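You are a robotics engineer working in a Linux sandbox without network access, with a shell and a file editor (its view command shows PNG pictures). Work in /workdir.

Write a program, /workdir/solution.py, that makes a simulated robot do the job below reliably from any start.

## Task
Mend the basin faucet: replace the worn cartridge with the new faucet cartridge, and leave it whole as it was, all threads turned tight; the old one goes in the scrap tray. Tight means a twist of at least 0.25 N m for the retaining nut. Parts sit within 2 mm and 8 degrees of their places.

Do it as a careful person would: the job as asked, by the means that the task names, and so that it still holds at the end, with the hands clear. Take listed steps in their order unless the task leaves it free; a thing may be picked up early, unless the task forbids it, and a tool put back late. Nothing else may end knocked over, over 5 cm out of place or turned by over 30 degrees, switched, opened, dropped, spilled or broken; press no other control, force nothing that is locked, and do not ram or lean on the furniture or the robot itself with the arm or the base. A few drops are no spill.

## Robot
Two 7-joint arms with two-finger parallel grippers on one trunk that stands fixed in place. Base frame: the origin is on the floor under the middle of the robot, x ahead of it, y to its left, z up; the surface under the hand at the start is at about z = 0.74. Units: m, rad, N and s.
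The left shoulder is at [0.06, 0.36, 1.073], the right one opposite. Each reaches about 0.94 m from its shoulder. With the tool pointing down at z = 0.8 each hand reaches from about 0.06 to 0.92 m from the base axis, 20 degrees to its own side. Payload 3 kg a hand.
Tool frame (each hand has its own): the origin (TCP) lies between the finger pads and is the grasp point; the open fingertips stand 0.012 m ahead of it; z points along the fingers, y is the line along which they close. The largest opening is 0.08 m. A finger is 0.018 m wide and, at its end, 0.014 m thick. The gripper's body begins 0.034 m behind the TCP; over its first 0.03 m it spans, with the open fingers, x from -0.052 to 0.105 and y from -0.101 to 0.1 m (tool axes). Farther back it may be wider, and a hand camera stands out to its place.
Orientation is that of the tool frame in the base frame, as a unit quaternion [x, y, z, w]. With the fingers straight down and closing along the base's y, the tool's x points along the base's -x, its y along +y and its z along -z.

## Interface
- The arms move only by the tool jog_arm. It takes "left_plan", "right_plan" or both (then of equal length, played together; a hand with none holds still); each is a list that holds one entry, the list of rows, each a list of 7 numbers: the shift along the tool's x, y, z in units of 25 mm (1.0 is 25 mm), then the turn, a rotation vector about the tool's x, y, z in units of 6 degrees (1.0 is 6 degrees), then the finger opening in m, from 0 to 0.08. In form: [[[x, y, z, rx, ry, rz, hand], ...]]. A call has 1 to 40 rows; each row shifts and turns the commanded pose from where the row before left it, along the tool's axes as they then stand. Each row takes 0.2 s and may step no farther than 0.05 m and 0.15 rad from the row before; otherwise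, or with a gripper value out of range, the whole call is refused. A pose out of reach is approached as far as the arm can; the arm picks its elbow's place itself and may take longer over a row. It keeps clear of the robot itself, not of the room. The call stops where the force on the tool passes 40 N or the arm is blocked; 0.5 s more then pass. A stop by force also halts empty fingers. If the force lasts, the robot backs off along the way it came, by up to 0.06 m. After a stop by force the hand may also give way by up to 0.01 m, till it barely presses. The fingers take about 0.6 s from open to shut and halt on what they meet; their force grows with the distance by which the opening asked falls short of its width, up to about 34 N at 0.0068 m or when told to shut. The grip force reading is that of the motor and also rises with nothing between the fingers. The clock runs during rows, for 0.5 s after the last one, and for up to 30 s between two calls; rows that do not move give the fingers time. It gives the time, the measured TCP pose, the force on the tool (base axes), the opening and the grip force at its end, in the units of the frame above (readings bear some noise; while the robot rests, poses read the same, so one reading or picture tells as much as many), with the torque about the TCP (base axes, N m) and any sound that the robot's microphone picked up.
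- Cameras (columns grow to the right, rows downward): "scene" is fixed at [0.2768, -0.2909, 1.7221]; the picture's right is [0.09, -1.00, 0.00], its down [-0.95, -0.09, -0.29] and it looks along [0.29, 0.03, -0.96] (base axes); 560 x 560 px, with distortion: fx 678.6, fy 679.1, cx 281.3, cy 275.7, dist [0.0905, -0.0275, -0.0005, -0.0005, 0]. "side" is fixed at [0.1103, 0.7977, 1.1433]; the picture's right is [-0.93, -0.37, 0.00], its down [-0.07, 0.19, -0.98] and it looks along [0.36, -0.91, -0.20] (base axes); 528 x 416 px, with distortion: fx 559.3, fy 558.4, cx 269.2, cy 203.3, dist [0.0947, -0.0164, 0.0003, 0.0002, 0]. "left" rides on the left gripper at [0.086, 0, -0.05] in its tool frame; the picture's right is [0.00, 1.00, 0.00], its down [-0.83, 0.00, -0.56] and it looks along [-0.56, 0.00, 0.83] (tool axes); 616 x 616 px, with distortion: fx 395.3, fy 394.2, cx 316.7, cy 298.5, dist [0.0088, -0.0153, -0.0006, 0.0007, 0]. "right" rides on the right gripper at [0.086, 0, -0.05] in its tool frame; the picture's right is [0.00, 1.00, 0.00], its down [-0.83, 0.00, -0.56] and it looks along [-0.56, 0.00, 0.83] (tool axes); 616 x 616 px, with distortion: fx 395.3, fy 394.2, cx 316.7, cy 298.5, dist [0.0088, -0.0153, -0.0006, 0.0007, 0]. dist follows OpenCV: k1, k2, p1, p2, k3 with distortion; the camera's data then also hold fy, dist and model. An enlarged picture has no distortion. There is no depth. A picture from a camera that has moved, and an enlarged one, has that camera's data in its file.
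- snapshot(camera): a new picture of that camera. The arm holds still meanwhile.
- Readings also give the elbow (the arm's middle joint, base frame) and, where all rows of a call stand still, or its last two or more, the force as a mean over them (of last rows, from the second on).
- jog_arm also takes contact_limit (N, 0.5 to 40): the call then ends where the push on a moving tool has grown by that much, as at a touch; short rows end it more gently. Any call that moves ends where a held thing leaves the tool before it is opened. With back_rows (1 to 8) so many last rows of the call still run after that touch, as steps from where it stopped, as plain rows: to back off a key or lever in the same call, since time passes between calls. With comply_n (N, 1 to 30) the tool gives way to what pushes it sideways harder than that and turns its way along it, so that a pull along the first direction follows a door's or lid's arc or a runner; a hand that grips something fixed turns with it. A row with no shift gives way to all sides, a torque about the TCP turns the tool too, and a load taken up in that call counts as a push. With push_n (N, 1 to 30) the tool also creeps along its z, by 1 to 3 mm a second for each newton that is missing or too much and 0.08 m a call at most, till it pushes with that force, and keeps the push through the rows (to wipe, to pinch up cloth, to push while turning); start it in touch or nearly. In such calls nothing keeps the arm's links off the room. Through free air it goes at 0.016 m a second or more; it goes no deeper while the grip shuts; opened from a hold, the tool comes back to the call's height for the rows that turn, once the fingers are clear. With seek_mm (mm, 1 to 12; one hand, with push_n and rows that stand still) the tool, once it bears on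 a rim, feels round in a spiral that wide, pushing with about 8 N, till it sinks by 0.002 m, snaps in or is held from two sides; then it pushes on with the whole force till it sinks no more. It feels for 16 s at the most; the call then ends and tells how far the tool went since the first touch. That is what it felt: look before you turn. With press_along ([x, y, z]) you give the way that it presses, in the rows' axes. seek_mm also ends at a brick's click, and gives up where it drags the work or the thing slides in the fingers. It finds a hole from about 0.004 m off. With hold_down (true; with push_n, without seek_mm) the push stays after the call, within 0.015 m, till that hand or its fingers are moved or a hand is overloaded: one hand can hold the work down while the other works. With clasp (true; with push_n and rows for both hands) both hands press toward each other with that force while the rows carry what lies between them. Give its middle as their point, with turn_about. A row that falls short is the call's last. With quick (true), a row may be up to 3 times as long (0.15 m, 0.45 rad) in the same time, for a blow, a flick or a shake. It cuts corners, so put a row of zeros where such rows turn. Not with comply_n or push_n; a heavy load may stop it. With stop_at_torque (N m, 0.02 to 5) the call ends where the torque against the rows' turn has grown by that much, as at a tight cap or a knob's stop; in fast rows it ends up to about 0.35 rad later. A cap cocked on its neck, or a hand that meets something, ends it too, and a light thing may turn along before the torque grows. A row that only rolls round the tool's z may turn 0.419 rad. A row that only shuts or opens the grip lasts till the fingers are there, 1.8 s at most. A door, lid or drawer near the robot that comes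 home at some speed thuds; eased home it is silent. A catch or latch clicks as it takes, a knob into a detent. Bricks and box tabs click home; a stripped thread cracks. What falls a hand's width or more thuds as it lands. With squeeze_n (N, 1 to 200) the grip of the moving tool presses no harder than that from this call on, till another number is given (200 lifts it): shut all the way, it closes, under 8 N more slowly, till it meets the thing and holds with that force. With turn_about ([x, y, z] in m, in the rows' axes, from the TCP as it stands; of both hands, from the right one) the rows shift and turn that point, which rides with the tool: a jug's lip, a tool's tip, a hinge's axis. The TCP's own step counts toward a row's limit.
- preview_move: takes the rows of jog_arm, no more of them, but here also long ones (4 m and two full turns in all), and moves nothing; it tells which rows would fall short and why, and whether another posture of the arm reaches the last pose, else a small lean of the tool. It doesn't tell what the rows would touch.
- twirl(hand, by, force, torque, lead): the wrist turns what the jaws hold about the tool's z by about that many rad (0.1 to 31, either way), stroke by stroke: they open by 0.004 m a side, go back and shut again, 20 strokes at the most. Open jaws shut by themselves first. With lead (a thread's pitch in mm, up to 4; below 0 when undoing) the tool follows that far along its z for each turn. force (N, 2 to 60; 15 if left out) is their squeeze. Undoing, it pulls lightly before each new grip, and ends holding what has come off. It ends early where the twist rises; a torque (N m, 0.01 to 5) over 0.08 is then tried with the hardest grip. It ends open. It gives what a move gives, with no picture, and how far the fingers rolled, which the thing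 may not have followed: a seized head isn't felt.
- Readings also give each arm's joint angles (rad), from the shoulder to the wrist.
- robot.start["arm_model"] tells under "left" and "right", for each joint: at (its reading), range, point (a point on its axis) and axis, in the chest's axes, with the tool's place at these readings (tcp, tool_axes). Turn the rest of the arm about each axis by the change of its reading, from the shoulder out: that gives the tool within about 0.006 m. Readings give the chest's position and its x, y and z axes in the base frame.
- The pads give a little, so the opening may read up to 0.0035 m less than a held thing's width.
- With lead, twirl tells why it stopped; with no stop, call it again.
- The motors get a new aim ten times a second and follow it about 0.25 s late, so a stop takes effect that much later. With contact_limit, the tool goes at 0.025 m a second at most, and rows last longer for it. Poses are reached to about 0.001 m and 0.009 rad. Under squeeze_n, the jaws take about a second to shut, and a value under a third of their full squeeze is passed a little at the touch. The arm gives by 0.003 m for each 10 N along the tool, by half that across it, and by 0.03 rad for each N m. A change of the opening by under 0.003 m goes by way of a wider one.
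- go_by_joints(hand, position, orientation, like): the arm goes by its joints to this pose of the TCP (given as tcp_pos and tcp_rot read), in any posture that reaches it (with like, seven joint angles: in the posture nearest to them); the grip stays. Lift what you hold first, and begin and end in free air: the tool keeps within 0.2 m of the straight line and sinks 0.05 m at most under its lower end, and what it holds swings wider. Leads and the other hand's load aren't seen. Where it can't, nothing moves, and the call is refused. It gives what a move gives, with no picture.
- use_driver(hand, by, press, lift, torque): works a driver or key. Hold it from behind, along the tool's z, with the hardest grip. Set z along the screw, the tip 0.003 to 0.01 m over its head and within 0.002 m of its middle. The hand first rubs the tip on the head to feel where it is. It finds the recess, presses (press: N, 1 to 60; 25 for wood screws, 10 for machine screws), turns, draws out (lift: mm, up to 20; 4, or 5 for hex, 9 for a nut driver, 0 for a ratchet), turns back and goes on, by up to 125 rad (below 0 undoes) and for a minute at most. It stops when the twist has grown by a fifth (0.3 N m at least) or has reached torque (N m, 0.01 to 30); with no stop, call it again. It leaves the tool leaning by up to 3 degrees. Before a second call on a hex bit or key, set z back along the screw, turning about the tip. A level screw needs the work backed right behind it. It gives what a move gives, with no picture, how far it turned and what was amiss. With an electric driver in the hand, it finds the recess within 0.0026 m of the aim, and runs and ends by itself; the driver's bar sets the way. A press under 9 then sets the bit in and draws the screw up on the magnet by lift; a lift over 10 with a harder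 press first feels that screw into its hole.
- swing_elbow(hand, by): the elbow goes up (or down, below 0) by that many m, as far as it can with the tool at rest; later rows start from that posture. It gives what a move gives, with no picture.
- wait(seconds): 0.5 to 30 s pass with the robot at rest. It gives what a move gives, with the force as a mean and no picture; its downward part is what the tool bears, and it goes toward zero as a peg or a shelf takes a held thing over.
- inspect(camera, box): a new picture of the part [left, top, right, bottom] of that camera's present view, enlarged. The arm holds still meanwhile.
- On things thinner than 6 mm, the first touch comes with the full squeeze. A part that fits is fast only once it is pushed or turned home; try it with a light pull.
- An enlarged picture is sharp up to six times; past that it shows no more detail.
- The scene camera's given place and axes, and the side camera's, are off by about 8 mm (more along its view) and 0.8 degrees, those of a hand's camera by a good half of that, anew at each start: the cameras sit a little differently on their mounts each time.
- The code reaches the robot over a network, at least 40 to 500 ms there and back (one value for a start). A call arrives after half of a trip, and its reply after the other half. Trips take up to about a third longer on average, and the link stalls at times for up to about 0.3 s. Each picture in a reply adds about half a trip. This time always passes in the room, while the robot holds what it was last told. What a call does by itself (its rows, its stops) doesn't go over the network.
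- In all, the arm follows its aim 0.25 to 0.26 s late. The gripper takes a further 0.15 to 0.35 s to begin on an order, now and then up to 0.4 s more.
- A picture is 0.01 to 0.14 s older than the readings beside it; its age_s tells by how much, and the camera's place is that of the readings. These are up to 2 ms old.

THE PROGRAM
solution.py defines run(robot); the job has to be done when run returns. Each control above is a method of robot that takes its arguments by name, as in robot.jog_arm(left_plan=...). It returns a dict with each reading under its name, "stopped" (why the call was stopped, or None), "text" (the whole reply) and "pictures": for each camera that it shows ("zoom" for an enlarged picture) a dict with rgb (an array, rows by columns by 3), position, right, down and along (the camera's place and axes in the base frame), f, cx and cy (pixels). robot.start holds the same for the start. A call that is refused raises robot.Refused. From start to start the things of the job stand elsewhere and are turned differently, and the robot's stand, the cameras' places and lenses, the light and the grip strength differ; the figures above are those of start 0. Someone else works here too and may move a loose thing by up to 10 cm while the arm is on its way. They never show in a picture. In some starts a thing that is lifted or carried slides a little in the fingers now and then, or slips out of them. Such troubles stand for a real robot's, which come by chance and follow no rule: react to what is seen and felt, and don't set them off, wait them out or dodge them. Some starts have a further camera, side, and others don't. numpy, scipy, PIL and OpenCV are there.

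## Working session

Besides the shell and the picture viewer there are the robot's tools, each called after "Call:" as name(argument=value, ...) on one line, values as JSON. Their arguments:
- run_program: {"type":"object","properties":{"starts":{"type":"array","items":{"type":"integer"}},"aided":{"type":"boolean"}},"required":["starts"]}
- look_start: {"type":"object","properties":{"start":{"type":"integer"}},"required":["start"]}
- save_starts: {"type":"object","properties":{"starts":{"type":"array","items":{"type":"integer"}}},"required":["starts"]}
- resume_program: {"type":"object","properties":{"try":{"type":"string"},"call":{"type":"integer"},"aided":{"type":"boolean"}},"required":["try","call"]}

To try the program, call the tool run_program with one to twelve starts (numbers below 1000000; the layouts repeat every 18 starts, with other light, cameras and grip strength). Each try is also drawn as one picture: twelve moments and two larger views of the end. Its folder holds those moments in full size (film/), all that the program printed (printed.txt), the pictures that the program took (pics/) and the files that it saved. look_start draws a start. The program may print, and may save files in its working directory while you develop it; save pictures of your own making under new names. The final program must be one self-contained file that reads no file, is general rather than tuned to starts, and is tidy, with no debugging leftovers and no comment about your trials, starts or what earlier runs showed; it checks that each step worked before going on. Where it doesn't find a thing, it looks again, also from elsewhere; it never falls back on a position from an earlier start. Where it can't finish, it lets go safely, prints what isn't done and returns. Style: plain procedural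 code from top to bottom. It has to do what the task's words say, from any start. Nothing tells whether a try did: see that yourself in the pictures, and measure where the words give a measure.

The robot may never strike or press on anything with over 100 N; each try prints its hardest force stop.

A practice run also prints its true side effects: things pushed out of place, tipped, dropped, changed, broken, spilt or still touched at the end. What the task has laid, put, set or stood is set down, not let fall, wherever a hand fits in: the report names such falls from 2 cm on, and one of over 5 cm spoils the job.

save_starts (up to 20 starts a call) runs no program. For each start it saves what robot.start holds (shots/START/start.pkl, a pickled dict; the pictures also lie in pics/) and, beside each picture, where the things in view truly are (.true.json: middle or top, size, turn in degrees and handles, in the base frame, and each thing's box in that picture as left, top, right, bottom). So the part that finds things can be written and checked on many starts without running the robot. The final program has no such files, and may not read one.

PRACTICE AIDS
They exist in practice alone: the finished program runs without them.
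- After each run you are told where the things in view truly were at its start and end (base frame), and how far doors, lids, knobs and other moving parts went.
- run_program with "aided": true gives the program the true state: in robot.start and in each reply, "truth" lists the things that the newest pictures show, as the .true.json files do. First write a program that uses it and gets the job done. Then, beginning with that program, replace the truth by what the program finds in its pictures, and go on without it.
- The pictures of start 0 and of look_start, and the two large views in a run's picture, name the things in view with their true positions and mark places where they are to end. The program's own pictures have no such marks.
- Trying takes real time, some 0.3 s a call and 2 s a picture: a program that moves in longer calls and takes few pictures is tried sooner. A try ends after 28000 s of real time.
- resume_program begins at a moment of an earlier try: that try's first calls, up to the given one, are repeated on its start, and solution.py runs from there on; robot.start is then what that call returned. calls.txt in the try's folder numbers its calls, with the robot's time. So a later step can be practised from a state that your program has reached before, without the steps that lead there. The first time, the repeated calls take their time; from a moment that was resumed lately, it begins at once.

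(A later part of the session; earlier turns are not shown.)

```bash
cd /workdir; cat dev/p/a_head.py dev/p/b_cam.py dev/p/c_move.py
```

```text
"""Replaces the cartridge of a basin faucet with one hand, guided by that hand's camera."""
from contextlib import suppress
from itertools import product
from types import SimpleNamespace

import cv2
import numpy as np
from scipy.ndimage import gaussian_filter
from scipy.optimize import least_squares
from scipy.spatial import ConvexHull, KDTree
from scipy.spatial.transform import Rotation

UP = np.array([0.0, 0.0, 1.0])
FINGERTIP = 0.012
WRIST_RANGE, WRIST_LIMIT = 1.9, 2.7
ELBOW_ROOM = 0.035
DOT_GAP, DOT_RADIUS = 0.006, 0.00238
RED_LESS_BLUE = np.array([0.688, -0.231, -0.688])
DOT_NOISE = np.array([0.2, 0.2, 0.05, 0.05, 0.014, 0.014, 0.04]) / 1000
HUB_HEIGHT, HANDLE_WIDTH, LEAN_ON_HANDLE = 0.0247, 0.021, 0.37
LEVER_SEAT, NUT_SEAT, CARTRIDGE_SEAT = 0.124, 0.087, 0.070
PLATE = np.array([(-0.048, -0.074, 0), (0.041, 0.074, 0.02)])
TRAY_FLOOR, TRAY_HEIGHT = 0.004, 0.035
UNDER_SPOUT = np.array([[(0.03, -0.013, 0), (0.127, 0.013, 0.05)]])
CAMERA_PLACE = np.array([0.086, 0.0, -0.05])
HAND = [[(-0.024, -0.101, -0.06), (0.024, 0.101, -0.034)], [(-0.032, -0.104, -0.12), (0.032, 0.104, -0.06)],
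        [(-0.053, -0.016, -0.085), (-0.03, 0.016, -0.045)], [(0.03, -0.016, -0.1), (0.112, 0.016, -0.06)],
        [(0.075, -0.016, -0.06), (0.1, 0.016, -0.05)], [(-0.06, -0.06, -0.22), (0.06, 0.06, -0.12)]]
LIKENESS, BORE_EDGE = 0.6, 0.15
THREAD_PITCH, THREAD_LENGTH = 0.0015, 0.0045
STROKE, TIGHT = np.radians(100), 0.5
FINGER_ROOM, TIP_ROOM, SQUEEZE = 0.022, 0.003, 0.008
PITCHES = np.arange(-10, 7) / 10
SHOVES = np.array([0.02, 0.035, 0.055, 0.08, 0.11])
NUDGES = np.array([(0, 0), (0, 0), (1, 0), (-1, 0), (0, 0.8), (0, -0.8), (0, 0), (1.8, 0), (-1.8, 0)]) / 1000
CELL, MAP_SIZE = 0.004, 280


class GiveUp(Exception):
    """The job cannot go on."""


class Slipped(Exception):
    """The part has left the fingers."""


# ---------------------------------------------------------------- shapes
# A thing is a list of convex solids. Its origin is the middle of its foot, x points to its front, z up.

def turned_solid(*profile):
    """A round solid through the (radius, height) pairs."""
    angles = np.linspace(0, 2 * np.pi, 32, endpoint=False)
    return np.array([[r * np.cos(a), r * np.sin(a), z] for r, z in profile for a in angles])


def drum(radius, bottom, top, bevel=0.0):
    return turned_solid((radius - bevel, bottom), (radius, bottom + bevel), (radius, top - bevel), (radius - bevel, top))


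def block(xs, ys, zs, rise=0.0):
    return np.array([[x, y, z + rise * (x == xs[1])] for x in xs for y in ys for z in zs])


def lattice(xs, ys, zs):
    return np.stack(np.meshgrid(xs, ys, zs), -1).reshape(-1, 3)


def filling(low, high, spacing):
    """Points all through the box with these corners."""
    return lattice(*map(np.linspace, low, high, 2 + np.int32((high - low) / spacing)))


def skin(solid):
    """Points all over a solid."""
    points, faces = filling(solid.min(0), solid.max(0), 0.005), ConvexHull(solid).equations
    depth = (points @ faces[:, :3].T + faces[:, 3]).max(1)
    return np.vstack([solid, points[(depth < 1e-6) & (depth > -0.003)]])


def thing(name, solids, stances=(), least_shown=0.4, **more):
    """Stances are the ways it can rest on the table, each as a pitch and a roll."""
    more.setdefault("coloured_lying", more.get("coloured"))
    return SimpleNamespace(name=name, solids=solids, points=np.vstack([skin(solid) for solid in solids]),
                           stances=[Rotation.from_euler("YX", stance).as_matrix() for stance in stances],
                           least_shown=least_shown, position=None, axes=np.eye(3), **more)


def make_things(job):
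    job.faucet = thing("faucet", [
        block(*PLATE.T), block((-0.012, 0.012), (-0.093, 0.093), (0, 0.006)),
        drum(0.03, 0, 0.025), drum(0.026, 0, 0.084), drum(0.0215, 0.084, 0.093),
        block((0.02, 0.125), (-0.012, 0.012), (0.047, 0.076), 0.0135)])
    job.tray = thing("scrap tray", [
        block((-0.075, 0.075), (-0.06, 0.06), (0, TRAY_FLOOR)),
        *[block((-0.075, 0.075), (0.056 * side, 0.06 * side), (0, TRAY_HEIGHT)) for side in (-1, 1)],
        *[block((0.071 * side, 0.075 * side), (-0.06, 0.06), (0, TRAY_HEIGHT)) for side in (-1, 1)]],
        [(0, 0)], colour="red", coloured=[block((-0.075, 0.075), (-0.06, 0.06), (0, TRAY_HEIGHT))], pale=[],
        hold=0, middle=0.02, radius=0.07)
    hub = turned_solid((0.021, 0), (0.021, 0.016), (0.012, HUB_HEIGHT))
    handle = block((0.012, 0.082), (-HANDLE_WIDTH / 2, HANDLE_WIDTH / 2), (0.016, 0.022), 0.0095)
    not_mirroring = turned_solid((0.021, 0), (0.021, 0.016), (0.002, HUB_HEIGHT)) * [0.74, 1, 1]
    job.lever = thing(
        "lever", [hub, handle], [(-0.07, np.pi), (0.13, np.pi / 2), (0.13, -np.pi / 2)],
        colour="other", coloured=[hub, handle], coloured_lying=[not_mirroring, handle], pale=[], least_shown=0.75,
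        dots=[turned_solid((DOT_RADIUS, HUB_HEIGHT)) + [0, side * DOT_GAP / 2, 0] for side in (-1, 1)],
        seat=LEVER_SEAT, slack=0.004, hold=0.005, spare=0.01, sides=12, width=0.042, radius=0.021, middle=0.008)
    ring, standing_or_lying = [drum(0.027, 0, 0.024, 0.0005)], [(0, 0), (-np.pi / 2, 0)]
    job.nut = thing("nut", ring, standing_or_lying, colour="brass", coloured=ring, pale=[], seat=NUT_SEAT,
                    slack=0.0066, hold=0.018, spare=0.004, sides=36, width=0.054, radius=0.027, middle=0.012)
    body = [drum(0.0175, 0, 0.038, 0.0008), drum(0.012, 0.036, 0.05, 0.0008),
            block((0.015, 0.0205), (-0.003, 0.003), (0.016, 0.036))]
    stem = [block((-0.0045, 0.0045), (-0.0045, 0.0045), (0.05, 0.066))]
    job.old, job.new = [
        thing(name, body + stem, standing_or_lying, colour=colour, coloured=coloured, pale=pale, seat=CARTRIDGE_SEAT,
              slack=0.003, hold=0.0645, spare=0.002, sides=4, width=0.009, radius=0.0175, middle=0.024)
        for name, colour, coloured, pale in (("worn cartridge", "brown", body + stem, []),
                                            ("new cartridge", "blue", body, stem))]
    job.parts = [job.lever, job.nut, job.old, job.new]


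def placed(solids, position, axes):
    return [position + solid @ axes.T for solid in solids]


def heading(yaw):
    return np.array([np.cos(yaw), np.sin(yaw), 0.0])


def yaw_of(direction):
    return np.arctan2(direction[1], direction[0])


def wrap(angle):
    return (angle + np.pi) % (2 * np.pi) - np.pi


def turned(rotation_vector):
    return Rotation.from_rotvec(rotation_vector).as_matrix()


def turn_between(axes, other_axes):
    return Rotation.from_matrix(axes.T @ other_axes).as_rotvec()


def downward(yaw, pitch=0.0):
    """Tool axes: fingers down, the camera looking toward yaw. Pitch above 0 leans the fingers that way."""
    return Rotation.from_euler("ZY", [yaw, np.pi - pitch]).as_matrix()


# ---------------------------------------------------------------- pictures

def as_view(picture):
    """A picture as an ideal pinhole view."""
    f, cx, cy = picture["f"], picture["cx"], picture["cy"]
    rgb = np.ascontiguousarray(picture["rgb"])
    if "dist" in picture:
        lens = np.array([[f, 0, cx], [0, picture.get("fy", f), cy], [0, 0, 1.0]])
        ideal = np.array([[f, 0, cx], [0, f, cy], [0, 0, 1.0]])
        rgb = cv2.undistort(rgb, lens, np.array(picture["dist"], float), None, ideal)
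    axes = np.array([picture["right"], picture["down"], picture["along"]], float)
    return SimpleNamespace(rgb=rgb, f=f, centre=np.array([cx, cy], float), axes=axes,
                           position=np.array(picture["position"], float))


def corrected(view, mount):
    """The view with its camera shifted and turned on its mount."""
    result = SimpleNamespace(**vars(view))
    result.position = view.position + mount[:3] @ view.axes
    result.axes = turned(mount[3:]) @ view.axes
    return result


def project(view, points):
    local = (np.asarray(points) - view.position) @ view.axes.T
    return view.centre + view.f * local[..., :2] / np.maximum(local[..., 2:], 1e-3)


def at_height(view, pixels, z):
    """Where the rays through the pixels meet the level z."""
    flat = (np.asarray(pixels, float) - view.centre) / view.f
    rays = flat @ view.axes[:2] + view.axes[2]
    return view.position + rays * (z - view.position[2]) / np.minimum(rays[..., 2:], -0.02)


def scale_at(view, point):
    """Pixels to the metre at that point."""
    return view.f / max((point - view.position) @ view.axes[2], 0.02)


def dot_pairs(view, scale):
    """The marks of each red and blue dot that show side by side, clearest first."""
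    logs = np.log(view.rgb.astype(np.float32) + 12)
    radius = DOT_RADIUS * scale
    size = 2 * int(radius) + 3
    found = []
    for tint in (logs[..., 0] - logs[..., 1], logs[..., 2] - (logs[..., 0] + logs[..., 1]) / 2):
        blob = cv2.GaussianBlur(tint, (0, 0), 0.55 * radius) - cv2.GaussianBlur(tint, (0, 0), 1.6 * radius)
        rows, columns = np.nonzero((blob == cv2.dilate(blob, np.ones((size, size)))) & (blob > 0.04))
        found.append((tint, np.c_[columns, rows][np.argsort(-blob[rows, columns])[:300]]))
    (red, reds), (blue, blues) = found
    gaps = np.linalg.norm(reds[:, None] - blues[None], axis=2) / (DOT_GAP * scale)
    smooth = cv2.GaussianBlur(logs, (0, 0), max(0.12 * radius, 0.3))
    ring = np.exp(1j * np.linspace(0, 2 * np.pi, 24, endpoint=False))
    pairs = []
    for i, j in zip(*np.nonzero((gaps > 0.45) & (gaps < 1.6))):
        one, other = complex(*reds[i]), complex(*blues[j])
        options = []
        for squash in (0.85, 0.5):
            around = (one + other) / 2 + (other - one) * (1.3 * ring.real + squash * 1j * ring.imag)
            grounds = [sample(tint, np.c_[around.real, around.imag]) for tint in (red, blue)]
            contrast = min(sample(red, reds[i]) - np.percentile(grounds[0], 90),
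                           sample(blue, blues[j]) - np.percentile(grounds[1], 90))
            options.append((contrast - 0.3 * np.std(grounds, axis=1).sum(), *np.percentile(grounds, 75, axis=1)))
        clearness, red_ground, blue_ground = max(options)
        clearness -= 0.5 * np.linalg.norm(np.cross(sample(smooth, reds[i]) - sample(smooth, blues[j]), RED_LESS_BLUE))
        if clearness > 0.06 and in_picture(view, np.array([reds[i], blues[j]])).all():
            pairs.append((clearness, dot_marks(blob_shape(red - red_ground, reds[i], radius),
                                               blob_shape(blue - blue_ground, blues[j], radius))))
    return [marks for _, marks in sorted(pairs, key=lambda pair: -pair[0])]


def dot_marks(red, blue):
    """Seven lengths in pixels: the middle of two dots, the way from blue to red, their flattening and their size."""
    spread = (red[1] + blue[1]) / 2
    root = np.sqrt(max(np.linalg.det(spread), 1e-9))
    (wide, skew), (_, high) = 2 * (spread + root * np.eye(2)) / np.sqrt(np.trace(spread) + 2 * root)
    return np.r_[(red[0] + blue[0]) / 2, red[0] - blue[0], (wide - high) / 2, skew, (wide + high) / 2]


def are_dots(marks, scale):
    """Whether sharply seen marks have the dots' size and spacing, unlike a gleam of red and blue on the chrome."""
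    shape = marks[6] * np.eye(2) + [[marks[4], marks[5]], [marks[5], -marks[4]]]
    size = (marks[6] + np.hypot(*marks[4:6])) / scale / DOT_RADIUS
    spacing = np.linalg.norm(np.linalg.pinv(shape) @ marks[2:4]) * DOT_RADIUS / DOT_GAP
    return 0.7 < size < 1.4 and abs(spacing - 1) < 0.07


def dot_pixels(marks):
    return marks[:2] + [[0.5], [-0.5]] * marks[2:4]


def sample(image, pixels):
    pixels = np.asarray(pixels, np.float32)
    flat = pixels.reshape(-1, 1, 2)
    values = [cv2.remap(image, flat[i:i + 30000], None, cv2.INTER_LINEAR, borderMode=cv2.BORDER_REPLICATE)
              for i in range(0, len(flat), 30000)]
    return np.concatenate(values).reshape(pixels.shape[:-1] + image.shape[2:])


def blob_shape(tint, pixel, radius):
    """The middle of the blob at that pixel, and its spread."""
    offsets = lattice(*[np.linspace(-1.5, 1.5, 61) * radius] * 2, [0])[:, :2]
    offsets = offsets[np.linalg.norm(offsets, axis=1) <= 1.5 * radius]
    middle = np.array(pixel, float)
    for _ in range(4):
        values = sample(tint, middle + offsets)
        weights = np.clip(values / max(np.percentile(values, 92), 1e-3), 0.3, 0.7) - 0.3 + 1e-9
        middle = middle + weights @ offsets / weights.sum()
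    return middle, np.cov(offsets.T, aweights=weights)


def look(job, point=None, reach=0.06):
    """A view through the working hand's camera; with a point, an enlarged one of what lies round it."""
    view = corrected(as_view(job.robot.snapshot(camera=job.hand)["pictures"][job.hand]), job.mount)
    if point is not None:
        view = corrected(enlarge(job, job.hand, view, point, reach), job.mount)
    half = reading(job, "grip_width") / 2
    fingers = [block((-x, x), (side * (half + inner), side * (half + outer)), zs) for side in (-1, 1)
               for x, inner, outer, zs in ((0.0105, 0, 0.017, (-0.034, 0.0135)), (0.016, 0.005, 0.045, (-0.05, -0.008)))]
    view.hidden = shadow(view, placed(fingers, *tool_pose(job)))
    return view


def shadow(view, solids):
    """The pixels that the solids cover."""
    mask = np.zeros(view.rgb.shape[:2], np.uint8)
    for solid in solids:
        cv2.fillConvexPoly(mask, cv2.convexHull(np.int32(np.clip(project(view, solid), -20000, 20000))), 1)
    return cv2.dilate(mask, np.ones((5, 5)))


def enlarge(job, camera, view, point, reach):
    size = np.array(view.rgb.shape[1::-1])
    half = int(np.clip(reach * scale_at(view, point), 45, size.min() // 2))
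    u, v = np.clip(project(view, point), half, size - half).astype(int).tolist()
    return as_view(job.robot.inspect(camera=camera, box=[u - half, v - half, u + half, v + half])["pictures"]["zoom"])


def tints(view):
    """Redness and blueness of each pixel, whatever its brightness."""
    logs = np.log(cv2.GaussianBlur(view.rgb.astype(np.float32), (0, 0), 0.8) + 6)
    return logs[..., [0, 2]] - logs[..., [1]]


def distance_from(mask):
    return np.minimum(cv2.distanceTransform(np.uint8(~mask), cv2.DIST_L2, 5), 1e4)


def shade(job, view, colour):
    """How surely each pixel has that colour, from 0 to 1. The pale halo round a glare is left undecided."""
    if colour == "other":
        other = 1 - np.max([shade(job, view, name) for name in ("table", "red", "strong")], axis=0)
        gleam = view.rgb.min(2) > 205
        halo = ~gleam & (cv2.GaussianBlur(np.float32(gleam), (0, 0), 0.02 * view.f) > 0.015)
        return np.where(halo, np.minimum(other, 0.5), other)
    red, blue = np.moveaxis(tints(view) - job.table_tint, 2, 0)
    glare = view.rgb[..., 0] > 240
    excess = {"table": [(0.11 - np.hypot(red, blue)) * 3],
              "strong": [np.abs(red - blue) - 0.38 + 0.15 * glare],
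              "red": [red - 0.52, blue + 0.16],
              "blue": [blue - 0.6 * red - 0.24],
              "brass": [-blue - 0.3 * ~glare, red + 0.05, 0.62 - red],
              "brown": [(red - blue - 0.2) * 3, (0.115 - 0.25 * red - blue) * 3, (blue + 0.19 + 0.3 * red) * 2]}[colour]
    return np.float32(np.clip(0.5 + np.min(excess, axis=0) / 0.24, 0, 1))


def in_picture(view, pixels):
    return ((pixels > 2) & (pixels < np.array(view.rgb.shape[1::-1]) - 3)).all(-1)


# ---------------------------------------------------------------- moving

def reading(job, name):
    return np.array(job.last[job.hand + "_" + name])


def tool_pose(job):
    return reading(job, "tcp_pos"), Rotation.from_quat(reading(job, "tcp_rot")).as_matrix()


def use_hand(job, hand):
    job.hand = hand
    job.aim, job.aim_axes = tool_pose(job)
    job.opening = float(np.clip(reading(job, "grip_width"), 0, 0.08))


def rows_between(start, start_axes, end, end_axes, opening, step, turn_step):
    """Rows along a straight line, eased in and out."""
    turn = turn_between(start_axes, end_axes)
    count = max(1, int(np.ceil(max(np.linalg.norm(end - start) / step, np.linalg.norm(turn) / turn_step))))
    shares = np.ones(count)
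    if np.linalg.norm(end - start) > 0.012 and step > 0.006:
        shares = np.r_[0.4, np.ones(max(count - 1, 1)), 0.5, 0.15]
    rows, axes = [], start_axes
    for share in shares / shares.sum():
        rows.append([*(axes.T @ (end - start) * share / 0.025), *(turn * share / np.radians(6)), opening])
        axes = axes @ turned(turn * share)
    return rows


def roll_rows(angle, step, opening):
    count = max(1, int(np.ceil(abs(angle) / step)))
    return [[0, 0, 0, 0, 0, angle / count / np.radians(6), opening]] * count


def jog(job, rows, **options):
    """Plays rows and keeps track of the commanded pose; tells why they were stopped, or None."""
    for batch in np.array_split(np.array(rows, float), (len(rows) + 39) // 40):
        job.last = job.robot.jog_arm(**{job.hand + "_plan": [batch.tolist()]}, **options)
        for row in batch:
            job.aim = job.aim + job.aim_axes @ row[:3] * 0.025
            job.aim_axes = job.aim_axes @ turned(row[3:6] * np.radians(6))
        position, axes = tool_pose(job)
        turn = turn_between(job.aim_axes, axes)
        astray = np.linalg.norm(position - job.aim) > 0.003 or np.linalg.norm(turn) > 0.025
        trust = 1 if job.last["stopped"] or astray else 0.3
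        job.aim, job.aim_axes = job.aim + trust * (position - job.aim), job.aim_axes @ turned(trust * turn)
        if job.held and (reading(job, "grip_width") < job.opening + 0.0015 or "left the tool" in (job.last["stopped"] or "")):
            raise Slipped
        if job.last["stopped"]:
            return job.last["stopped"]
    return None


def move(job, *poses, step=0.035, turn_step=0.14, **options):
    """Straight lines through the poses, each (position, axes)."""
    rows, start, start_axes = [], job.aim, job.aim_axes
    for end, end_axes in poses:
        rows += rows_between(start, start_axes, end, end_axes, job.opening, step, turn_step)
        start, start_axes = end, end_axes
    return jog(job, rows, **options)


def shift(job, by, **options):
    return move(job, (job.aim + by, job.aim_axes), **options)


def settle(job, position, axes):
    """Goes to a pose near by, and again while the hand is found off it."""
    for _ in range(3):
        move(job, (position, axes), step=0.005)
        now, now_axes = tool_pose(job)
        if np.linalg.norm((position - now)[:2]) < 0.0012 and np.linalg.norm(turn_between(now_axes, axes)) < 0.015:
            break


def set_fingers(job, opening):
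    job.opening = opening
    jog(job, [[0, 0, 0, 0, 0, 0, opening]])
    return float(reading(job, "grip_width"))


def lower_to(job, z, force=4.0, step=0.003):
    """Goes straight down until something is touched or z is reached; tells whether it touched."""
    return bool(shift(job, UP * (z - job.aim[2]), step=step, contact_limit=force))


def shoulder(job, hand):
    start = job.robot.start
    return start["chest position"] + np.array(start["arm_model"][hand]["point"][1]) @ start["chest axes"]


def arm_at(job, angles):
    """How far the elbow stands out beyond the shoulder at these joint angles, and the tool's Jacobian."""
    model = job.robot.start["arm_model"][job.hand]
    rotation, offset, points, axes = np.eye(3), np.zeros(3), [], []
    for point, axis, change in zip(model["point"], model["axis"], angles - model["at"]):
        points.append(rotation @ point + offset)
        axes.append(rotation @ axis)
        turn = turned(axes[-1] * change)
        rotation, offset = turn @ rotation, turn @ (offset - points[-1]) + points[-1]
    levers = np.cross(axes, rotation @ model["tcp"] + offset - points)
    chest = np.array(job.robot.start["chest axes"])
    return (points[3][1] - points[0][1]) * np.sign(points[0][1]), np.hstack([levers @ chest, axes @ chest]).T


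def elbow_swing(job, angles, poses):
    """How far the arm may stand out on its way through the poses: farther where it is twisted or at a joint's end."""
    low, high = np.transpose(job.robot.start["arm_model"][job.hand]["range"])
    start, start_axes, way = job.aim, job.aim_axes, [angles]
    for end, end_axes in poses:
        change = np.r_[end - start, start_axes @ turn_between(start_axes, end_axes)]
        count = 1 + int(np.linalg.norm(change[:3]) / 0.025 + np.linalg.norm(change[3:]) / 0.15)
        for _ in range(count):
            way.append(way[-1] + np.linalg.pinv(arm_at(job, way[-1])[1], 0.01) @ change / count)
        start, start_axes = end, end_axes
    overrun = max((way - high).max(), (low - way).max())
    return max(arm_at(job, angles)[0] + 0.06 * max(abs(angles[0]) - 0.8, 0) for angles in way) \
        + (0.15 + 0.1 * overrun) * (overrun > 0)


def take_posture(job, position, axes, angles):
    """Goes by the joints to a pose, in the posture nearest to these joint angles."""
    with suppress(job.robot.Refused):
        job.last = job.robot.go_by_joints(hand=job.hand, position=position.tolist(), like=angles.tolist(),
                                          orientation=Rotation.from_matrix(axes).as_quat().tolist())
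    job.aim, job.aim_axes = tool_pose(job)


def keep_elbow_in(job, poses):
    """In free air: shifts the elbow so that on the coming way it keeps off what stands beside the robot.

    Gives how far it may still stand out.
    """
    now = reading(job, "joint angles")
    best = elbow_swing(job, now, poses), now
    for side in (-1, 1) if best[0] > ELBOW_ROOM else ():
        angles = now
        for _ in range(9):
            idle = np.linalg.svd(arm_at(job, angles)[1])[2][-1]
            angles = angles + 0.12 * side * np.sign(idle[0]) * idle
            swing = max(elbow_swing(job, angles, poses), ELBOW_ROOM - 0.012)
            if swing < best[0] - 0.002:
                best = swing, angles
    if best[1] is not now:
        take_posture(job, job.aim, job.aim_axes, best[1])
    return elbow_swing(job, reading(job, "joint angles"), poses)


def glide(job, *poses):
    """A move through free air. With a part in hand it is slow and ends at a touch. Tells why it stopped, or None.

    Where no place of the elbow suits the whole way, it is shifted again in the middle of the longest leg.
    """
    options = {"step": 0.015, "contact_limit": 8} if job.held else {}
    below = poses[-1][0] - 0.04 * UP, poses[-1][1]
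    if keep_elbow_in(job, [*poses, below]) > 1.5 * ELBOW_ROOM:
        stops = [(job.aim, job.aim_axes), *poses]
        leg = np.linalg.norm(np.diff([position[:2] for position, _ in stops], axis=0), axis=1).argmax()
        (start, start_axes), (end, end_axes) = stops[leg:leg + 2]
        middle = (start + end) / 2, start_axes @ turned(turn_between(start_axes, end_axes) / 2)
        stopped = move(job, *poses[:leg], middle, **options)
        if stopped:
            return stopped
        poses = poses[leg:]
        keep_elbow_in(job, [*poses, below])
    return move(job, *poses, **options)


def fly(job, *poses):
    stopped = glide(job, *poses)
    if stopped:
        raise GiveUp("the arm was stopped on its way: " + stopped)
```

```bash
cd /workdir; cat dev/p/d_map.py dev/p/e_faucet.py; cat dev/p/h_job.py
```

```text
# ---------------------------------------------------------------- room on the table

def cells(job, points):
    return (np.asarray(points)[..., :2] - job.corner) / CELL


def map_table(job, views):
    """Heights of what stands about: space is empty where some picture shows the table or the tray through it.

    Of the rest, narrow things are taken to be low. Broad ones, such as a leaflet, are taken to lean back and to be
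    as tall at their sides as in the middle. Things whose shape and place are known are left out.
    """
    levels = np.arange(0, 0.28, 0.01)
    grid = job.corner + CELL * np.stack(np.meshgrid(np.arange(MAP_SIZE), np.arange(MAP_SIZE)), -1)
    empty = np.zeros((len(levels), MAP_SIZE, MAP_SIZE), bool)
    bare = np.zeros((MAP_SIZE, MAP_SIZE), np.uint8)
    for view in views:
        table = shade(job, view, "table") > 0.5
        masks = np.uint8(np.dstack([table, table | (shade(job, view, "red") > 0.5)]))
        masks = cv2.morphologyEx(masks, cv2.MORPH_CLOSE, np.ones((5, 5)))
        masks = cv2.morphologyEx(masks, cv2.MORPH_OPEN, np.ones((11, 11)))
        for index, level in enumerate(levels):
            points = np.dstack([grid, np.full(bare.shape, job.table + level)])
            seen = cv2.remap(masks, np.float32(project(view, points)), None, cv2.INTER_NEAREST)
            empty[index] |= seen[..., 0 if level < TRAY_HEIGHT - 0.005 else 1] > 0
            if index == 0:
                bare |= seen[..., 0]
    _, labels, stats, _ = cv2.connectedComponentsWithStats(cv2.morphologyEx(bare, cv2.MORPH_OPEN, np.ones((5, 5))))
    bare = np.uint8(labels == 1 + stats[1:, cv2.CC_STAT_AREA].argmax())
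    top = cv2.fillConvexPoly(np.zeros_like(bare), cv2.convexHull(cv2.findNonZero(bare)), 1)
    job.edge_distance = cv2.distanceTransform(top, cv2.DIST_L2, 5) * CELL
    heights = np.float32(np.where(empty.any(0), levels[empty.argmax(0)], levels[-1]))
    depth = cv2.distanceTransform(np.uint8(heights > 0), cv2.DIST_L2, 5) * CELL
    broad = cv2.dilate(np.uint8(depth > 0.06), np.ones((31, 31))) > 0
    heights = np.minimum(heights, np.where(broad, 0.015 + 1.5 * depth, 0.088))
    tall = heights * (heights > 0.09) * ((grid - job.top[:2]) @ heading(job.yaw)[:2] > 0.12)
    beside = np.max([map_value(job, tall, grid + way * job.outward[:2]) for way in np.linspace(-0.14, 0.14, 15)], axis=0)
    heights = np.maximum(heights, beside * (distance_from(broad) < 0.02 / CELL))
    heights[job.edge_distance < 0.02] = 0
    beside_robot = (grid - job.top[:2]) @ job.outward[:2] > 0.19
    heights[(job.edge_distance == 0) & beside_robot] = 0.15
    for item in (job.faucet, job.tray, job.new):
        if item.position is not None:
            heights[cv2.dilate(footprint(job, placed(item.solids, item.position, item.axes)), np.ones((9, 9))) > 0] = 0
    job.heights = cv2.morphologyEx(heights, cv2.MORPH_OPEN, np.ones((3, 3)))


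def footprint(job, solids):
    heights = np.zeros((MAP_SIZE, MAP_SIZE), np.float32)
    for solid in solids:
        outline = cv2.convexHull(np.int32(np.round(cells(job, solid))))
        top = float(solid[:, 2].max() - job.table)
        heights = np.maximum(heights, cv2.fillConvexPoly(np.zeros_like(heights), outline, top))
    return heights


def height_map(job, spread, without=()):
    """Heights of all things but those named and the held one, each widened by spread."""
    solids = []
    for item in (job.faucet, job.tray, *job.parts):
        if item.position is not None and all(item is not other for other in (job.held, *without)):
            solids += placed(item.solids, item.position, item.axes)
    size = 2 * round(spread / CELL) + 1
    return cv2.dilate(np.maximum(job.heights, footprint(job, solids)),
                      cv2.getStructuringElement(cv2.MORPH_ELLIPSE, (size, size)))


def hand_boxes(narrow, wide):
    """The hand as boxes in tool axes, each given by two corners; its fingers cover these openings."""
    layers = (0.009, 0.014, -0.008, FINGERTIP), (0.0105, 0.02, -0.019, -0.008), (0.0105, 0.026, -0.034, -0.019)
    return np.sort(HAND + [[(-half, side * narrow / 2, back), (half, side * (wide / 2 + thickness), front)]
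                           for side in (-1, 1) for half, thickness, back, front in layers], axis=1)


def hand_points(opening):
    return np.vstack([filling(*box, [0.012, 0.012, 1]) for box in hand_boxes(opening, opening)])


def gap(boxes, points):
    """The least distance between boxes and points."""
    return np.sqrt((np.maximum(np.maximum(boxes[:, :1] - points, points - boxes[:, 1:]), 0) ** 2).sum(2).min())


def free_run(boxes, points, direction):
    """How far the boxes can go in that direction before they meet one of the points."""
    limits = (points - boxes[:, :, None]) / (direction + 1e-9)
    enter, leave = limits.min(1).max(2), limits.max(1).min(2)
    return max(enter[(enter < leave) & (leave > 0)].min(initial=1), 0)


def part_points(part, position, axes):
    return position + part.points @ axes.T


def surroundings(job, part):
    """Points on all that stands round a part."""
    rows, columns = 2 * np.array(np.nonzero(job.heights[::2, ::2]))
    tops = np.c_[job.corner + CELL * np.c_[columns, rows], job.heights[rows, columns]]
    points = np.vstack([tops * [1, 1, share] + UP * job.table for share in (0.3, 0.65, 1)]
                       + [part_points(item, item.position, item.axes)
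                          for item in (job.faucet, job.tray, *job.parts) if item is not part])
    return points[np.linalg.norm((points - part.position)[:, :2], axis=1) < 0.22]


def map_value(job, grid, points):
    index = np.clip(np.int32(np.round(cells(job, points))), 0, MAP_SIZE - 1)
    return grid[index[..., 1], index[..., 0]]


def clearance(job, heights, points, position, axes):
    """How far these points of the tool are above whatever is under them."""
    points = position + points @ axes.T
    return (points[:, 2] - job.table - map_value(job, heights, points)).min()


def wrist_has_room(job, position, axes):
    """Whether the wrist is well ahead of the shoulder there, and off what stands beside the robot before the table."""
    wrist, far_end = position - np.outer([0.2, 0.3], axes[:, 2])
    leeway = 0.145 + 0.6 * min(map_value(job, job.edge_distance, far_end), 0.15)
    return np.linalg.norm((wrist - shoulder(job, job.hand))[:2]) > 0.26 \
        and (far_end - job.top) @ job.outward < max((position - job.top) @ job.outward + 0.045, leeway)


def cramp(job, places, axes):
    """A cost for leaning the wrist close to the shoulder at these places, which drives the elbow out."""
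    hand, wrist = [np.linalg.norm(places - (shoulder(job, job.hand) + back * axes[:, 2])[:2], axis=-1) for back in (0, 0.2)]
    return 4 * np.maximum(np.minimum(hand, 0.44) - wrist, 0)


def reachable(job, position, axes):
    row = np.r_[(position - job.aim) @ job.aim_axes / 0.025, turn_between(job.aim_axes, axes) / np.radians(6), job.opening]
    return wrist_has_room(job, position, axes) \
        and "every row is in reach" in job.robot.preview_move(**{job.hand + "_plan": [[row.tolist()]]})["text"]


def route(job, goal, axes, margin):
    """The poses on the way to the goal, or to the lowest safe place above it. A held part stays as low as it can."""
    heights = height_map(job, 0.012)
    points = hand_points(max(job.opening, reading(job, "grip_width")))
    if job.held:
        points = np.vstack([points, part_points(job.held, *job.in_hand)])
    neutral = downward(job.neutral)
    first, last = turn_between(neutral, job.aim_axes), turn_between(neutral, axes)
    count = 2 + int(max(np.linalg.norm((goal - job.aim)[:2]) / 0.008, np.linalg.norm(last - first) / 0.07))
    path = [(job.aim + share * (goal - job.aim), neutral @ turned(first + share * (last - first)))
            for share in np.linspace(0, 1, count)]
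    floors = np.array([pose[0][2] - clearance(job, heights, points, *pose) + margin for pose in path])
    floors[0], floors[-1] = max(floors[0], job.aim[2]), max(floors[-1], goal[2])
    levels = np.minimum(np.maximum.accumulate(floors), np.maximum.accumulate(floors[::-1])[::-1])
    levels = np.maximum(levels[1:], levels[:-1]) if job.held else np.full(count - 1, floors.max())
    poses, begin = [], 0
    for end in range(1, count):
        if end in (count // 2, count - 1) and np.linalg.norm(last - first) > 2 or end == count - 1 \
                or np.ptp(levels[begin:end + 1]) > 0.015:
            level = levels[begin:end].max()
            poses += [(np.r_[path[i][0][:2], level], path[i][1]) for i in (begin, end)]
            begin = end
    return poses + [(np.r_[goal[:2], floors[-1]], axes)]


def untwist(job):
    """If the wrist has gone over to its other side, takes the hand up and back to the posture of the survey."""
    forearm_roll, wrist_bend = reading(job, "joint angles")[4:6]
    if abs(forearm_roll) > np.pi / 2 and wrist_bend < 0:
        shift(job, UP * (job.easy_posture[0][2] - job.aim[2]))
        take_posture(job, *job.easy_posture)


def travel(job, goal, axes):
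    """Takes the empty hand to the goal or just above it; tells whether it got there. After a bump it turns back."""
    untwist(job)
    for margin in (0.012, 0.05):
        before = job.aim_axes
        if not glide(job, *route(job, goal, axes, margin)):
            return True
        shift(job, 0.015 * UP, step=0.003, contact_limit=12)
        move(job, (job.aim + 0.015 * UP, before), turn_step=0.07, contact_limit=8)
    return False


# ---------------------------------------------------------------- the faucet

def draw_back(job, hand):
    """Takes a hand up and back toward its shoulder."""
    use_hand(job, hand)
    home = shoulder(job, hand)
    raised = np.r_[job.aim[:2], max(job.aim[2] + 0.01, job.table + 0.3)]
    fly(job, (raised, job.aim_axes), (home + 0.33 * heading(yaw_of(job.aim - home)) + 0.08 * UP, job.aim_axes))


def spot_lever(job, camera, picture):
    """The middle and yaw of the red and blue dots on the lever, checked in an enlarged picture; or None."""
    level = job.table + LEVER_SEAT + HUB_HEIGHT
    view = as_view(picture)
    for marks in dot_pairs(view, scale_at(view, at_height(view, view.centre, level)))[:4]:
        guess = at_height(view, marks[:2], level)
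        close = enlarge(job, camera, view, guess, 0.04)
        for close_marks in dot_pairs(close, scale_at(close, guess))[:1]:
            red, blue = at_height(close, dot_pixels(close_marks), level)
            if abs(np.linalg.norm(red - blue) / DOT_GAP - 1) < 0.2:
                return (red + blue) / 2, yaw_of(red - blue) - np.pi / 2
    return None


def find_faucet(job):
    found = spot_lever(job, "scene", job.robot.start["pictures"]["scene"])
    if not found:
        for hand in ("left", "right"):
            draw_back(job, hand)
        found = spot_lever(job, "scene", job.robot.snapshot(camera="scene")["pictures"]["scene"])
    for hand, inward in (("left", -1), ("right", 1)):
        for reach, bearing in ((0.36, 0), (0.52, 0), (0.42, 0.5 * inward)):
            if not found:
                use_hand(job, hand)
                place = shoulder(job, hand) * [1, 1, 0] + reach * heading(bearing) + UP * (job.table + 0.36)
                fly(job, (place, downward(bearing)))
                found = spot_lever(job, hand, job.robot.snapshot(camera=hand)["pictures"][hand])
                draw_back(job, hand)
    if not found:
        raise GiveUp("the faucet was not found")
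    job.top, job.yaw = found
    hand, idle = sorted(("left", "right"), key=lambda side: np.linalg.norm(shoulder(job, side) - job.top))
    draw_back(job, idle)
    use_hand(job, hand)
    job.neutral = yaw_of(job.top - shoulder(job, hand))


def fit_camera(job, sights, height_doubt):
    """Solves for the camera's error on its mount and the lever's dots, from pictures of them from several sides."""
    def misfit(x):
        dots = x[6:9] + np.outer([0.5, -0.5], heading(x[9] + np.pi / 2)) * DOT_GAP
        errors = [(project(corrected(view, x[:6]), dots) - pixels) / scale_at(view, job.top) / 0.0001
                  for view, pixels in sights]
        return np.r_[np.ravel(errors), x[:3] / 0.005, x[3:6] / 0.008, (x[8] - job.top[2]) / height_doubt]

    x = least_squares(misfit, np.r_[job.mount, job.top, job.yaw], x_scale=0.001, loss="soft_l1", f_scale=2).x
    job.mount, job.top, job.yaw = x[:6], x[6:9], x[9]


def measure_faucet(job):
    """Looks at the lever from several sides and touches it. Gives the pictures."""
    views, sights = [], []
    job.opening = 0.08
    over = job.top - 0.02 * heading(job.yaw)
    fly(job, (np.r_[over[:2], max(job.aim[2], over[2] + 0.15)], downward(job.yaw)))
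    for ahead, height, turn in ((-0.01, 0.11, 0), (0, 0.08, -1.1), (0, 0.05, -1.1), (-0.03, 0.05, 0),
                                (0, 0.05, 1.1), (0, 0.08, 1.1)):
        fly(job, (job.top + ahead * heading(job.yaw) + height * UP, downward(nearest_wrist_yaw(job, job.yaw + turn))))
        view = as_view(job.robot.snapshot(camera=job.hand)["pictures"][job.hand])
        views.append(view)
        scale = scale_at(view, job.top)
        for marks in dot_pairs(view, scale):
            if np.linalg.norm(marks[:2] - project(corrected(view, job.mount), job.top)) < 0.04 * scale:
                sights.append((view, dot_pixels(marks)))
                fit_camera(job, sights, 0.01)
                break
    if len(sights) < 4:
        raise GiveUp("the lever's dots were not seen from near")
    job.opening = 0
    fly(job, (job.top + 0.03 * UP, downward(job.yaw)))
    if not lower_to(job, job.top[2] - 0.012, force=3, step=0.0012):
        raise GiveUp("the lever was not felt")
    job.top[2] = tool_pose(job)[0][2] - FINGERTIP
    shift(job, 0.04 * UP)
    fit_camera(job, sights, 0.0001)
    job.table = job.top[2] - LEVER_SEAT - HUB_HEIGHT
    job.corner = job.top[:2] - CELL * MAP_SIZE / 2
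    job.outward = heading(job.yaw + np.pi / 2) * np.sign(heading(job.yaw + np.pi / 2) @ job.top)
    job.faucet.position, job.faucet.axes = np.r_[job.top[:2], job.table], turned(UP * (job.yaw + np.pi))
    for part in (job.lever, job.nut, job.old):
        seat(job, part)
    return [corrected(view, job.mount) for view in views]


def seat(job, part):
    part.position, part.axes = job.faucet.position + UP * part.seat, job.faucet.axes


def survey(job):
    """Pictures of the table in front of the faucet and beside it."""
    views = []
    job.opening = 0.08
    for inward in (-0.02, 0.2):
        place = job.faucet.position - 0.15 * heading(job.yaw) - inward * job.outward + 0.28 * UP
        fly(job, (np.r_[job.aim[:2], place[2]], job.aim_axes), (place, downward(job.yaw)))
        views.append(look(job))
    job.easy_posture = *tool_pose(job), reading(job, "joint angles")
    return views


def learn_table_colour(job, views):
    values = []
    around = job.faucet.position + lattice(np.linspace(0.05, 0.2, 20), np.linspace(-0.2, 0.2, 40), [0]) @ job.faucet.axes.T
    for view in views:
        pixels = project(view, around)
        values.append(sample(tints(view), pixels[in_picture(view, pixels)]))
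    job.table_tint = np.median(np.vstack(values), axis=0)


# ---------------------------------------------------------------- the nut's thread

def stroke(job, sense, step, **options):
    """Grips the nut and turns it; gives how far the hand turned and why it stopped."""
    before = tool_pose(job)[1]
    stopped = jog(job, [[0] * 7] * (not job.held) + roll_rows(sense * STROKE, step, 0), **options)
    job.held, job.opening = None, 0
    return abs(turn_between(before, tool_pose(job)[1])[2]), stopped


def swing_back(job, sense, rise):
    """Opens the fingers and takes them round to the start of the next stroke."""
    job.opening, axes = job.nut.width + 0.012, downward(stroke_start(job, sense))
    jog(job, [[0] * 6 + [job.opening]] + roll_rows(turn_between(job.aim_axes, axes)[2], 0.3, job.opening))
    settle(job, job.faucet.position + UP * (NUT_SEAT + job.nut.hold + rise), axes)


def undo_nut(job):
    """Unscrews the nut till it follows a pull. Near the thread's end, where it may stick, it is turned gently."""
    rise = job.nut.position[2] - job.table - NUT_SEAT
    for _ in range(20):
        angle, _ = stroke(job, -1, 0.135, stop_at_torque=0.3) if rise > THREAD_LENGTH - 0.001 else stroke(job, -1, 0.3)
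        rise = min(rise + angle / (2 * np.pi) * THREAD_PITCH, max(rise, THREAD_LENGTH))
        if rise > THREAD_LENGTH - 0.0005 and grips(job, job.nut.width):
            before = tool_pose(job)[0]
            shift(job, 0.009 * UP, step=0.0012, contact_limit=15)
            if tool_pose(job)[0][2] > before[2] + 0.006:
                return
        swing_back(job, -1, rise)
    raise GiveUp("the nut would not come off")


def do_up_nut(job):
    """Screws the held nut down till a fresh grip can't turn it farther; tells whether it got so tight."""
    rise, resisted = THREAD_LENGTH, False
    for count in range(20):
        angle, stopped = stroke(job, 1, 0.135, stop_at_torque=TIGHT, **({} if count else {"push_n": 5}))
        rise = max(rise - angle / (2 * np.pi) * THREAD_PITCH, 0)
        tight = resisted and "torque" in (stopped or "") and angle < 0.3
        resisted = "torque" in (stopped or "")
        if tight:
            break
        swing_back(job, 1, rise)
    set_fingers(job, job.nut.width + FINGER_ROOM)
    shift(job, 0.03 * UP, step=0.01)
    job.nut.position = job.faucet.position + UP * (NUT_SEAT + rise)
    return tight


# ---------------------------------------------------------------- putting a part on the faucet

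def lower_into_place(job, lenient):
    """Lowers the held part onto its seat. Where it catches, it is raised a little and tried beside."""
    part = job.held
    seat_point = job.faucet.position + UP * part.seat
    for count, nudge in enumerate(NUDGES):
        if count % 3 == 0:
            axes = fitting_axes(job, part, job.in_hand[1])
            if axes is None:
                return False
            if count and not lift(job):
                return False
            sits_well = carry(job, seat_point - axes @ job.in_hand[0], axes) \
                and job.in_hand[0][2] < part.hold + part.spare + 0.005
            if not sits_well and not lenient:
                return False
        axes = fitting_axes(job, part, job.in_hand[1])
        if axes is None:
            return False
        goal = seat_point + axes @ (np.r_[nudge, 0] - job.in_hand[0] * [1, 0, 1])
        settle(job, np.r_[goal[:2], job.aim[2]], axes)
        lower_to(job, goal[2] - 0.003, force=3.5, step=0.0016)
        if 0 < tool_pose(job)[0][2] - goal[2] - part.slack < 0.0035:
            lower_to(job, goal[2] - 0.003, force=7, step=0.001)
        if tool_pose(job)[0][2] - goal[2] < part.slack:
            return True
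        shift(job, 0.004 * UP, step=0.002)
    return False


def press_lever_home(job):
    """Presses the held lever onto the stem; tells whether it then withstands a light pull."""
    shift(job, -0.008 * UP, step=0.001, contact_limit=14)
    fast = bool(shift(job, 0.005 * UP, step=0.0006, contact_limit=2.5))
    shift(job, -0.012 * UP, step=0.001, contact_limit=14)
    return fast


def put_on_faucet(job):
    part = job.held
    job.fast = False
    job.fittings += 1
    if not grips(job, part.width) or not lower_into_place(job, lenient=job.fittings > 2):
        (park if lift(job) else release)(job)
    elif part is job.nut:
        job.fast = do_up_nut(job)
    else:
        job.fast = part is job.new or press_lever_home(job)
        release(job)


# ---------------------------------------------------------------- the job

def locate(job, part):
    """Finds a part that the hand has just let go of or lost. One that escaped the fingers may lean on something."""
    last_seen = np.r_[part.position[:2], job.table], part.axes
    if not (over_faucet(job, part) and find_on_faucet(job, part)):
        part.position, part.axes = last_seen
        find(job, part)
        if (len(job.failed_grips) == 2 or job.failed_shoves) and part is not job.lever:
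            find_perched(job, part, middle_of(part) + 0.03 * UP)


def bring(job, part, put, arrived):
    """Takes a part and puts it somewhere, then looks where it is; again till it has arrived."""
    job.failed_grips, job.failed_shoves, job.tried_places, job.fittings, job.fast = [], [], [], 0, False
    for _ in range(20):
        try:
            if (take_from_faucet if on_axis(job, part) else take_loose)(job, part):
                (put if lift(job) else release)(job)
        except Slipped:
            job.held = None
            part.position, part.axes = held_pose(job)
            set_fingers(job, min(job.opening + SQUEEZE + FINGER_ROOM, 0.08))
            shift(job, 0.02 * UP, step=0.01, contact_limit=12)
        locate(job, part)
        if arrived(job, part):
            return
    raise GiveUp("the " + part.name + " could not be brought to its place")


def is_parked(job, part):
    return part.position[2] < job.table + 0.03 and not in_tray(job, part.position) \
        and tilt_of(part.axes) < 0.1 + LEAN_ON_HANDLE * (part is job.lever)


def is_scrapped(job, part):
    return part.position[2] < job.table + 0.03 and in_tray(job, middle_of(part))


def is_fitted(job, part):
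    fitted = job.fast and on_axis(job, part) and abs(part.position[2] - job.table - part.seat) < 0.0016 \
        and (part is not job.lever or abs(wrap(back_yaw(part.axes) - job.yaw)) < 0.12)
    if fitted:
        seat(job, part)
    return fitted


def look_over_the_work(job):
    find_faucet(job)
    views = measure_faucet(job) + survey(job)
    learn_table_colour(job, views[-2:])
    map_table(job, views)
    for view, item in product(views[-2:], (job.new, job.tray)):
        spot(job, item, view)
    for item in (job.tray, job.new):
        find(job, item)
        views.append(look(job))
    map_table(job, views)


def mend_faucet(job):
    look_over_the_work(job)
    for part in (job.lever, job.nut):
        bring(job, part, park, is_parked)
        job.to_do.pop(0)
    find(job, job.tray)
    bring(job, job.old, put_in_tray, is_scrapped)
    job.to_do.pop(0)
    for part in (job.new, job.nut, job.lever):
        find(job, part)
        bring(job, part, put_on_faucet, is_fitted)
        job.to_do.pop(0)


def stand_clear(job, troubles):
    """Sets down what the hand may still hold, opens it and takes it away."""
    with suppress(*troubles):
        if job.held and lift(job):
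            park(job)
    with suppress(*troubles):
        if job.held:
            lower_to(job, job.table, force=5, step=0.004)
    job.held = None
    with suppress(*troubles):
        set_fingers(job, 0.08)
        fly(job, (np.r_[job.aim[:2], max(job.aim[2], job.table + 0.28)], job.aim_axes))


def run(robot):
    job = SimpleNamespace(robot=robot, last=robot.start, mount=np.zeros(6), table=0.74, held=None, to_do=[
        "take the lever off", "take the nut off", "put the worn cartridge in the scrap tray",
        "put the new cartridge in", "screw the nut tight", "press the lever on"])
    make_things(job)
    use_hand(job, "right")
    troubles = GiveUp, Slipped, robot.Refused, ValueError, cv2.error
    try:
        mend_faucet(job)
    except troubles as why:
        print("Stopped:", repr(why))
        print("Not done:", "; ".join(job.to_do))
    stand_clear(job, troubles)
```

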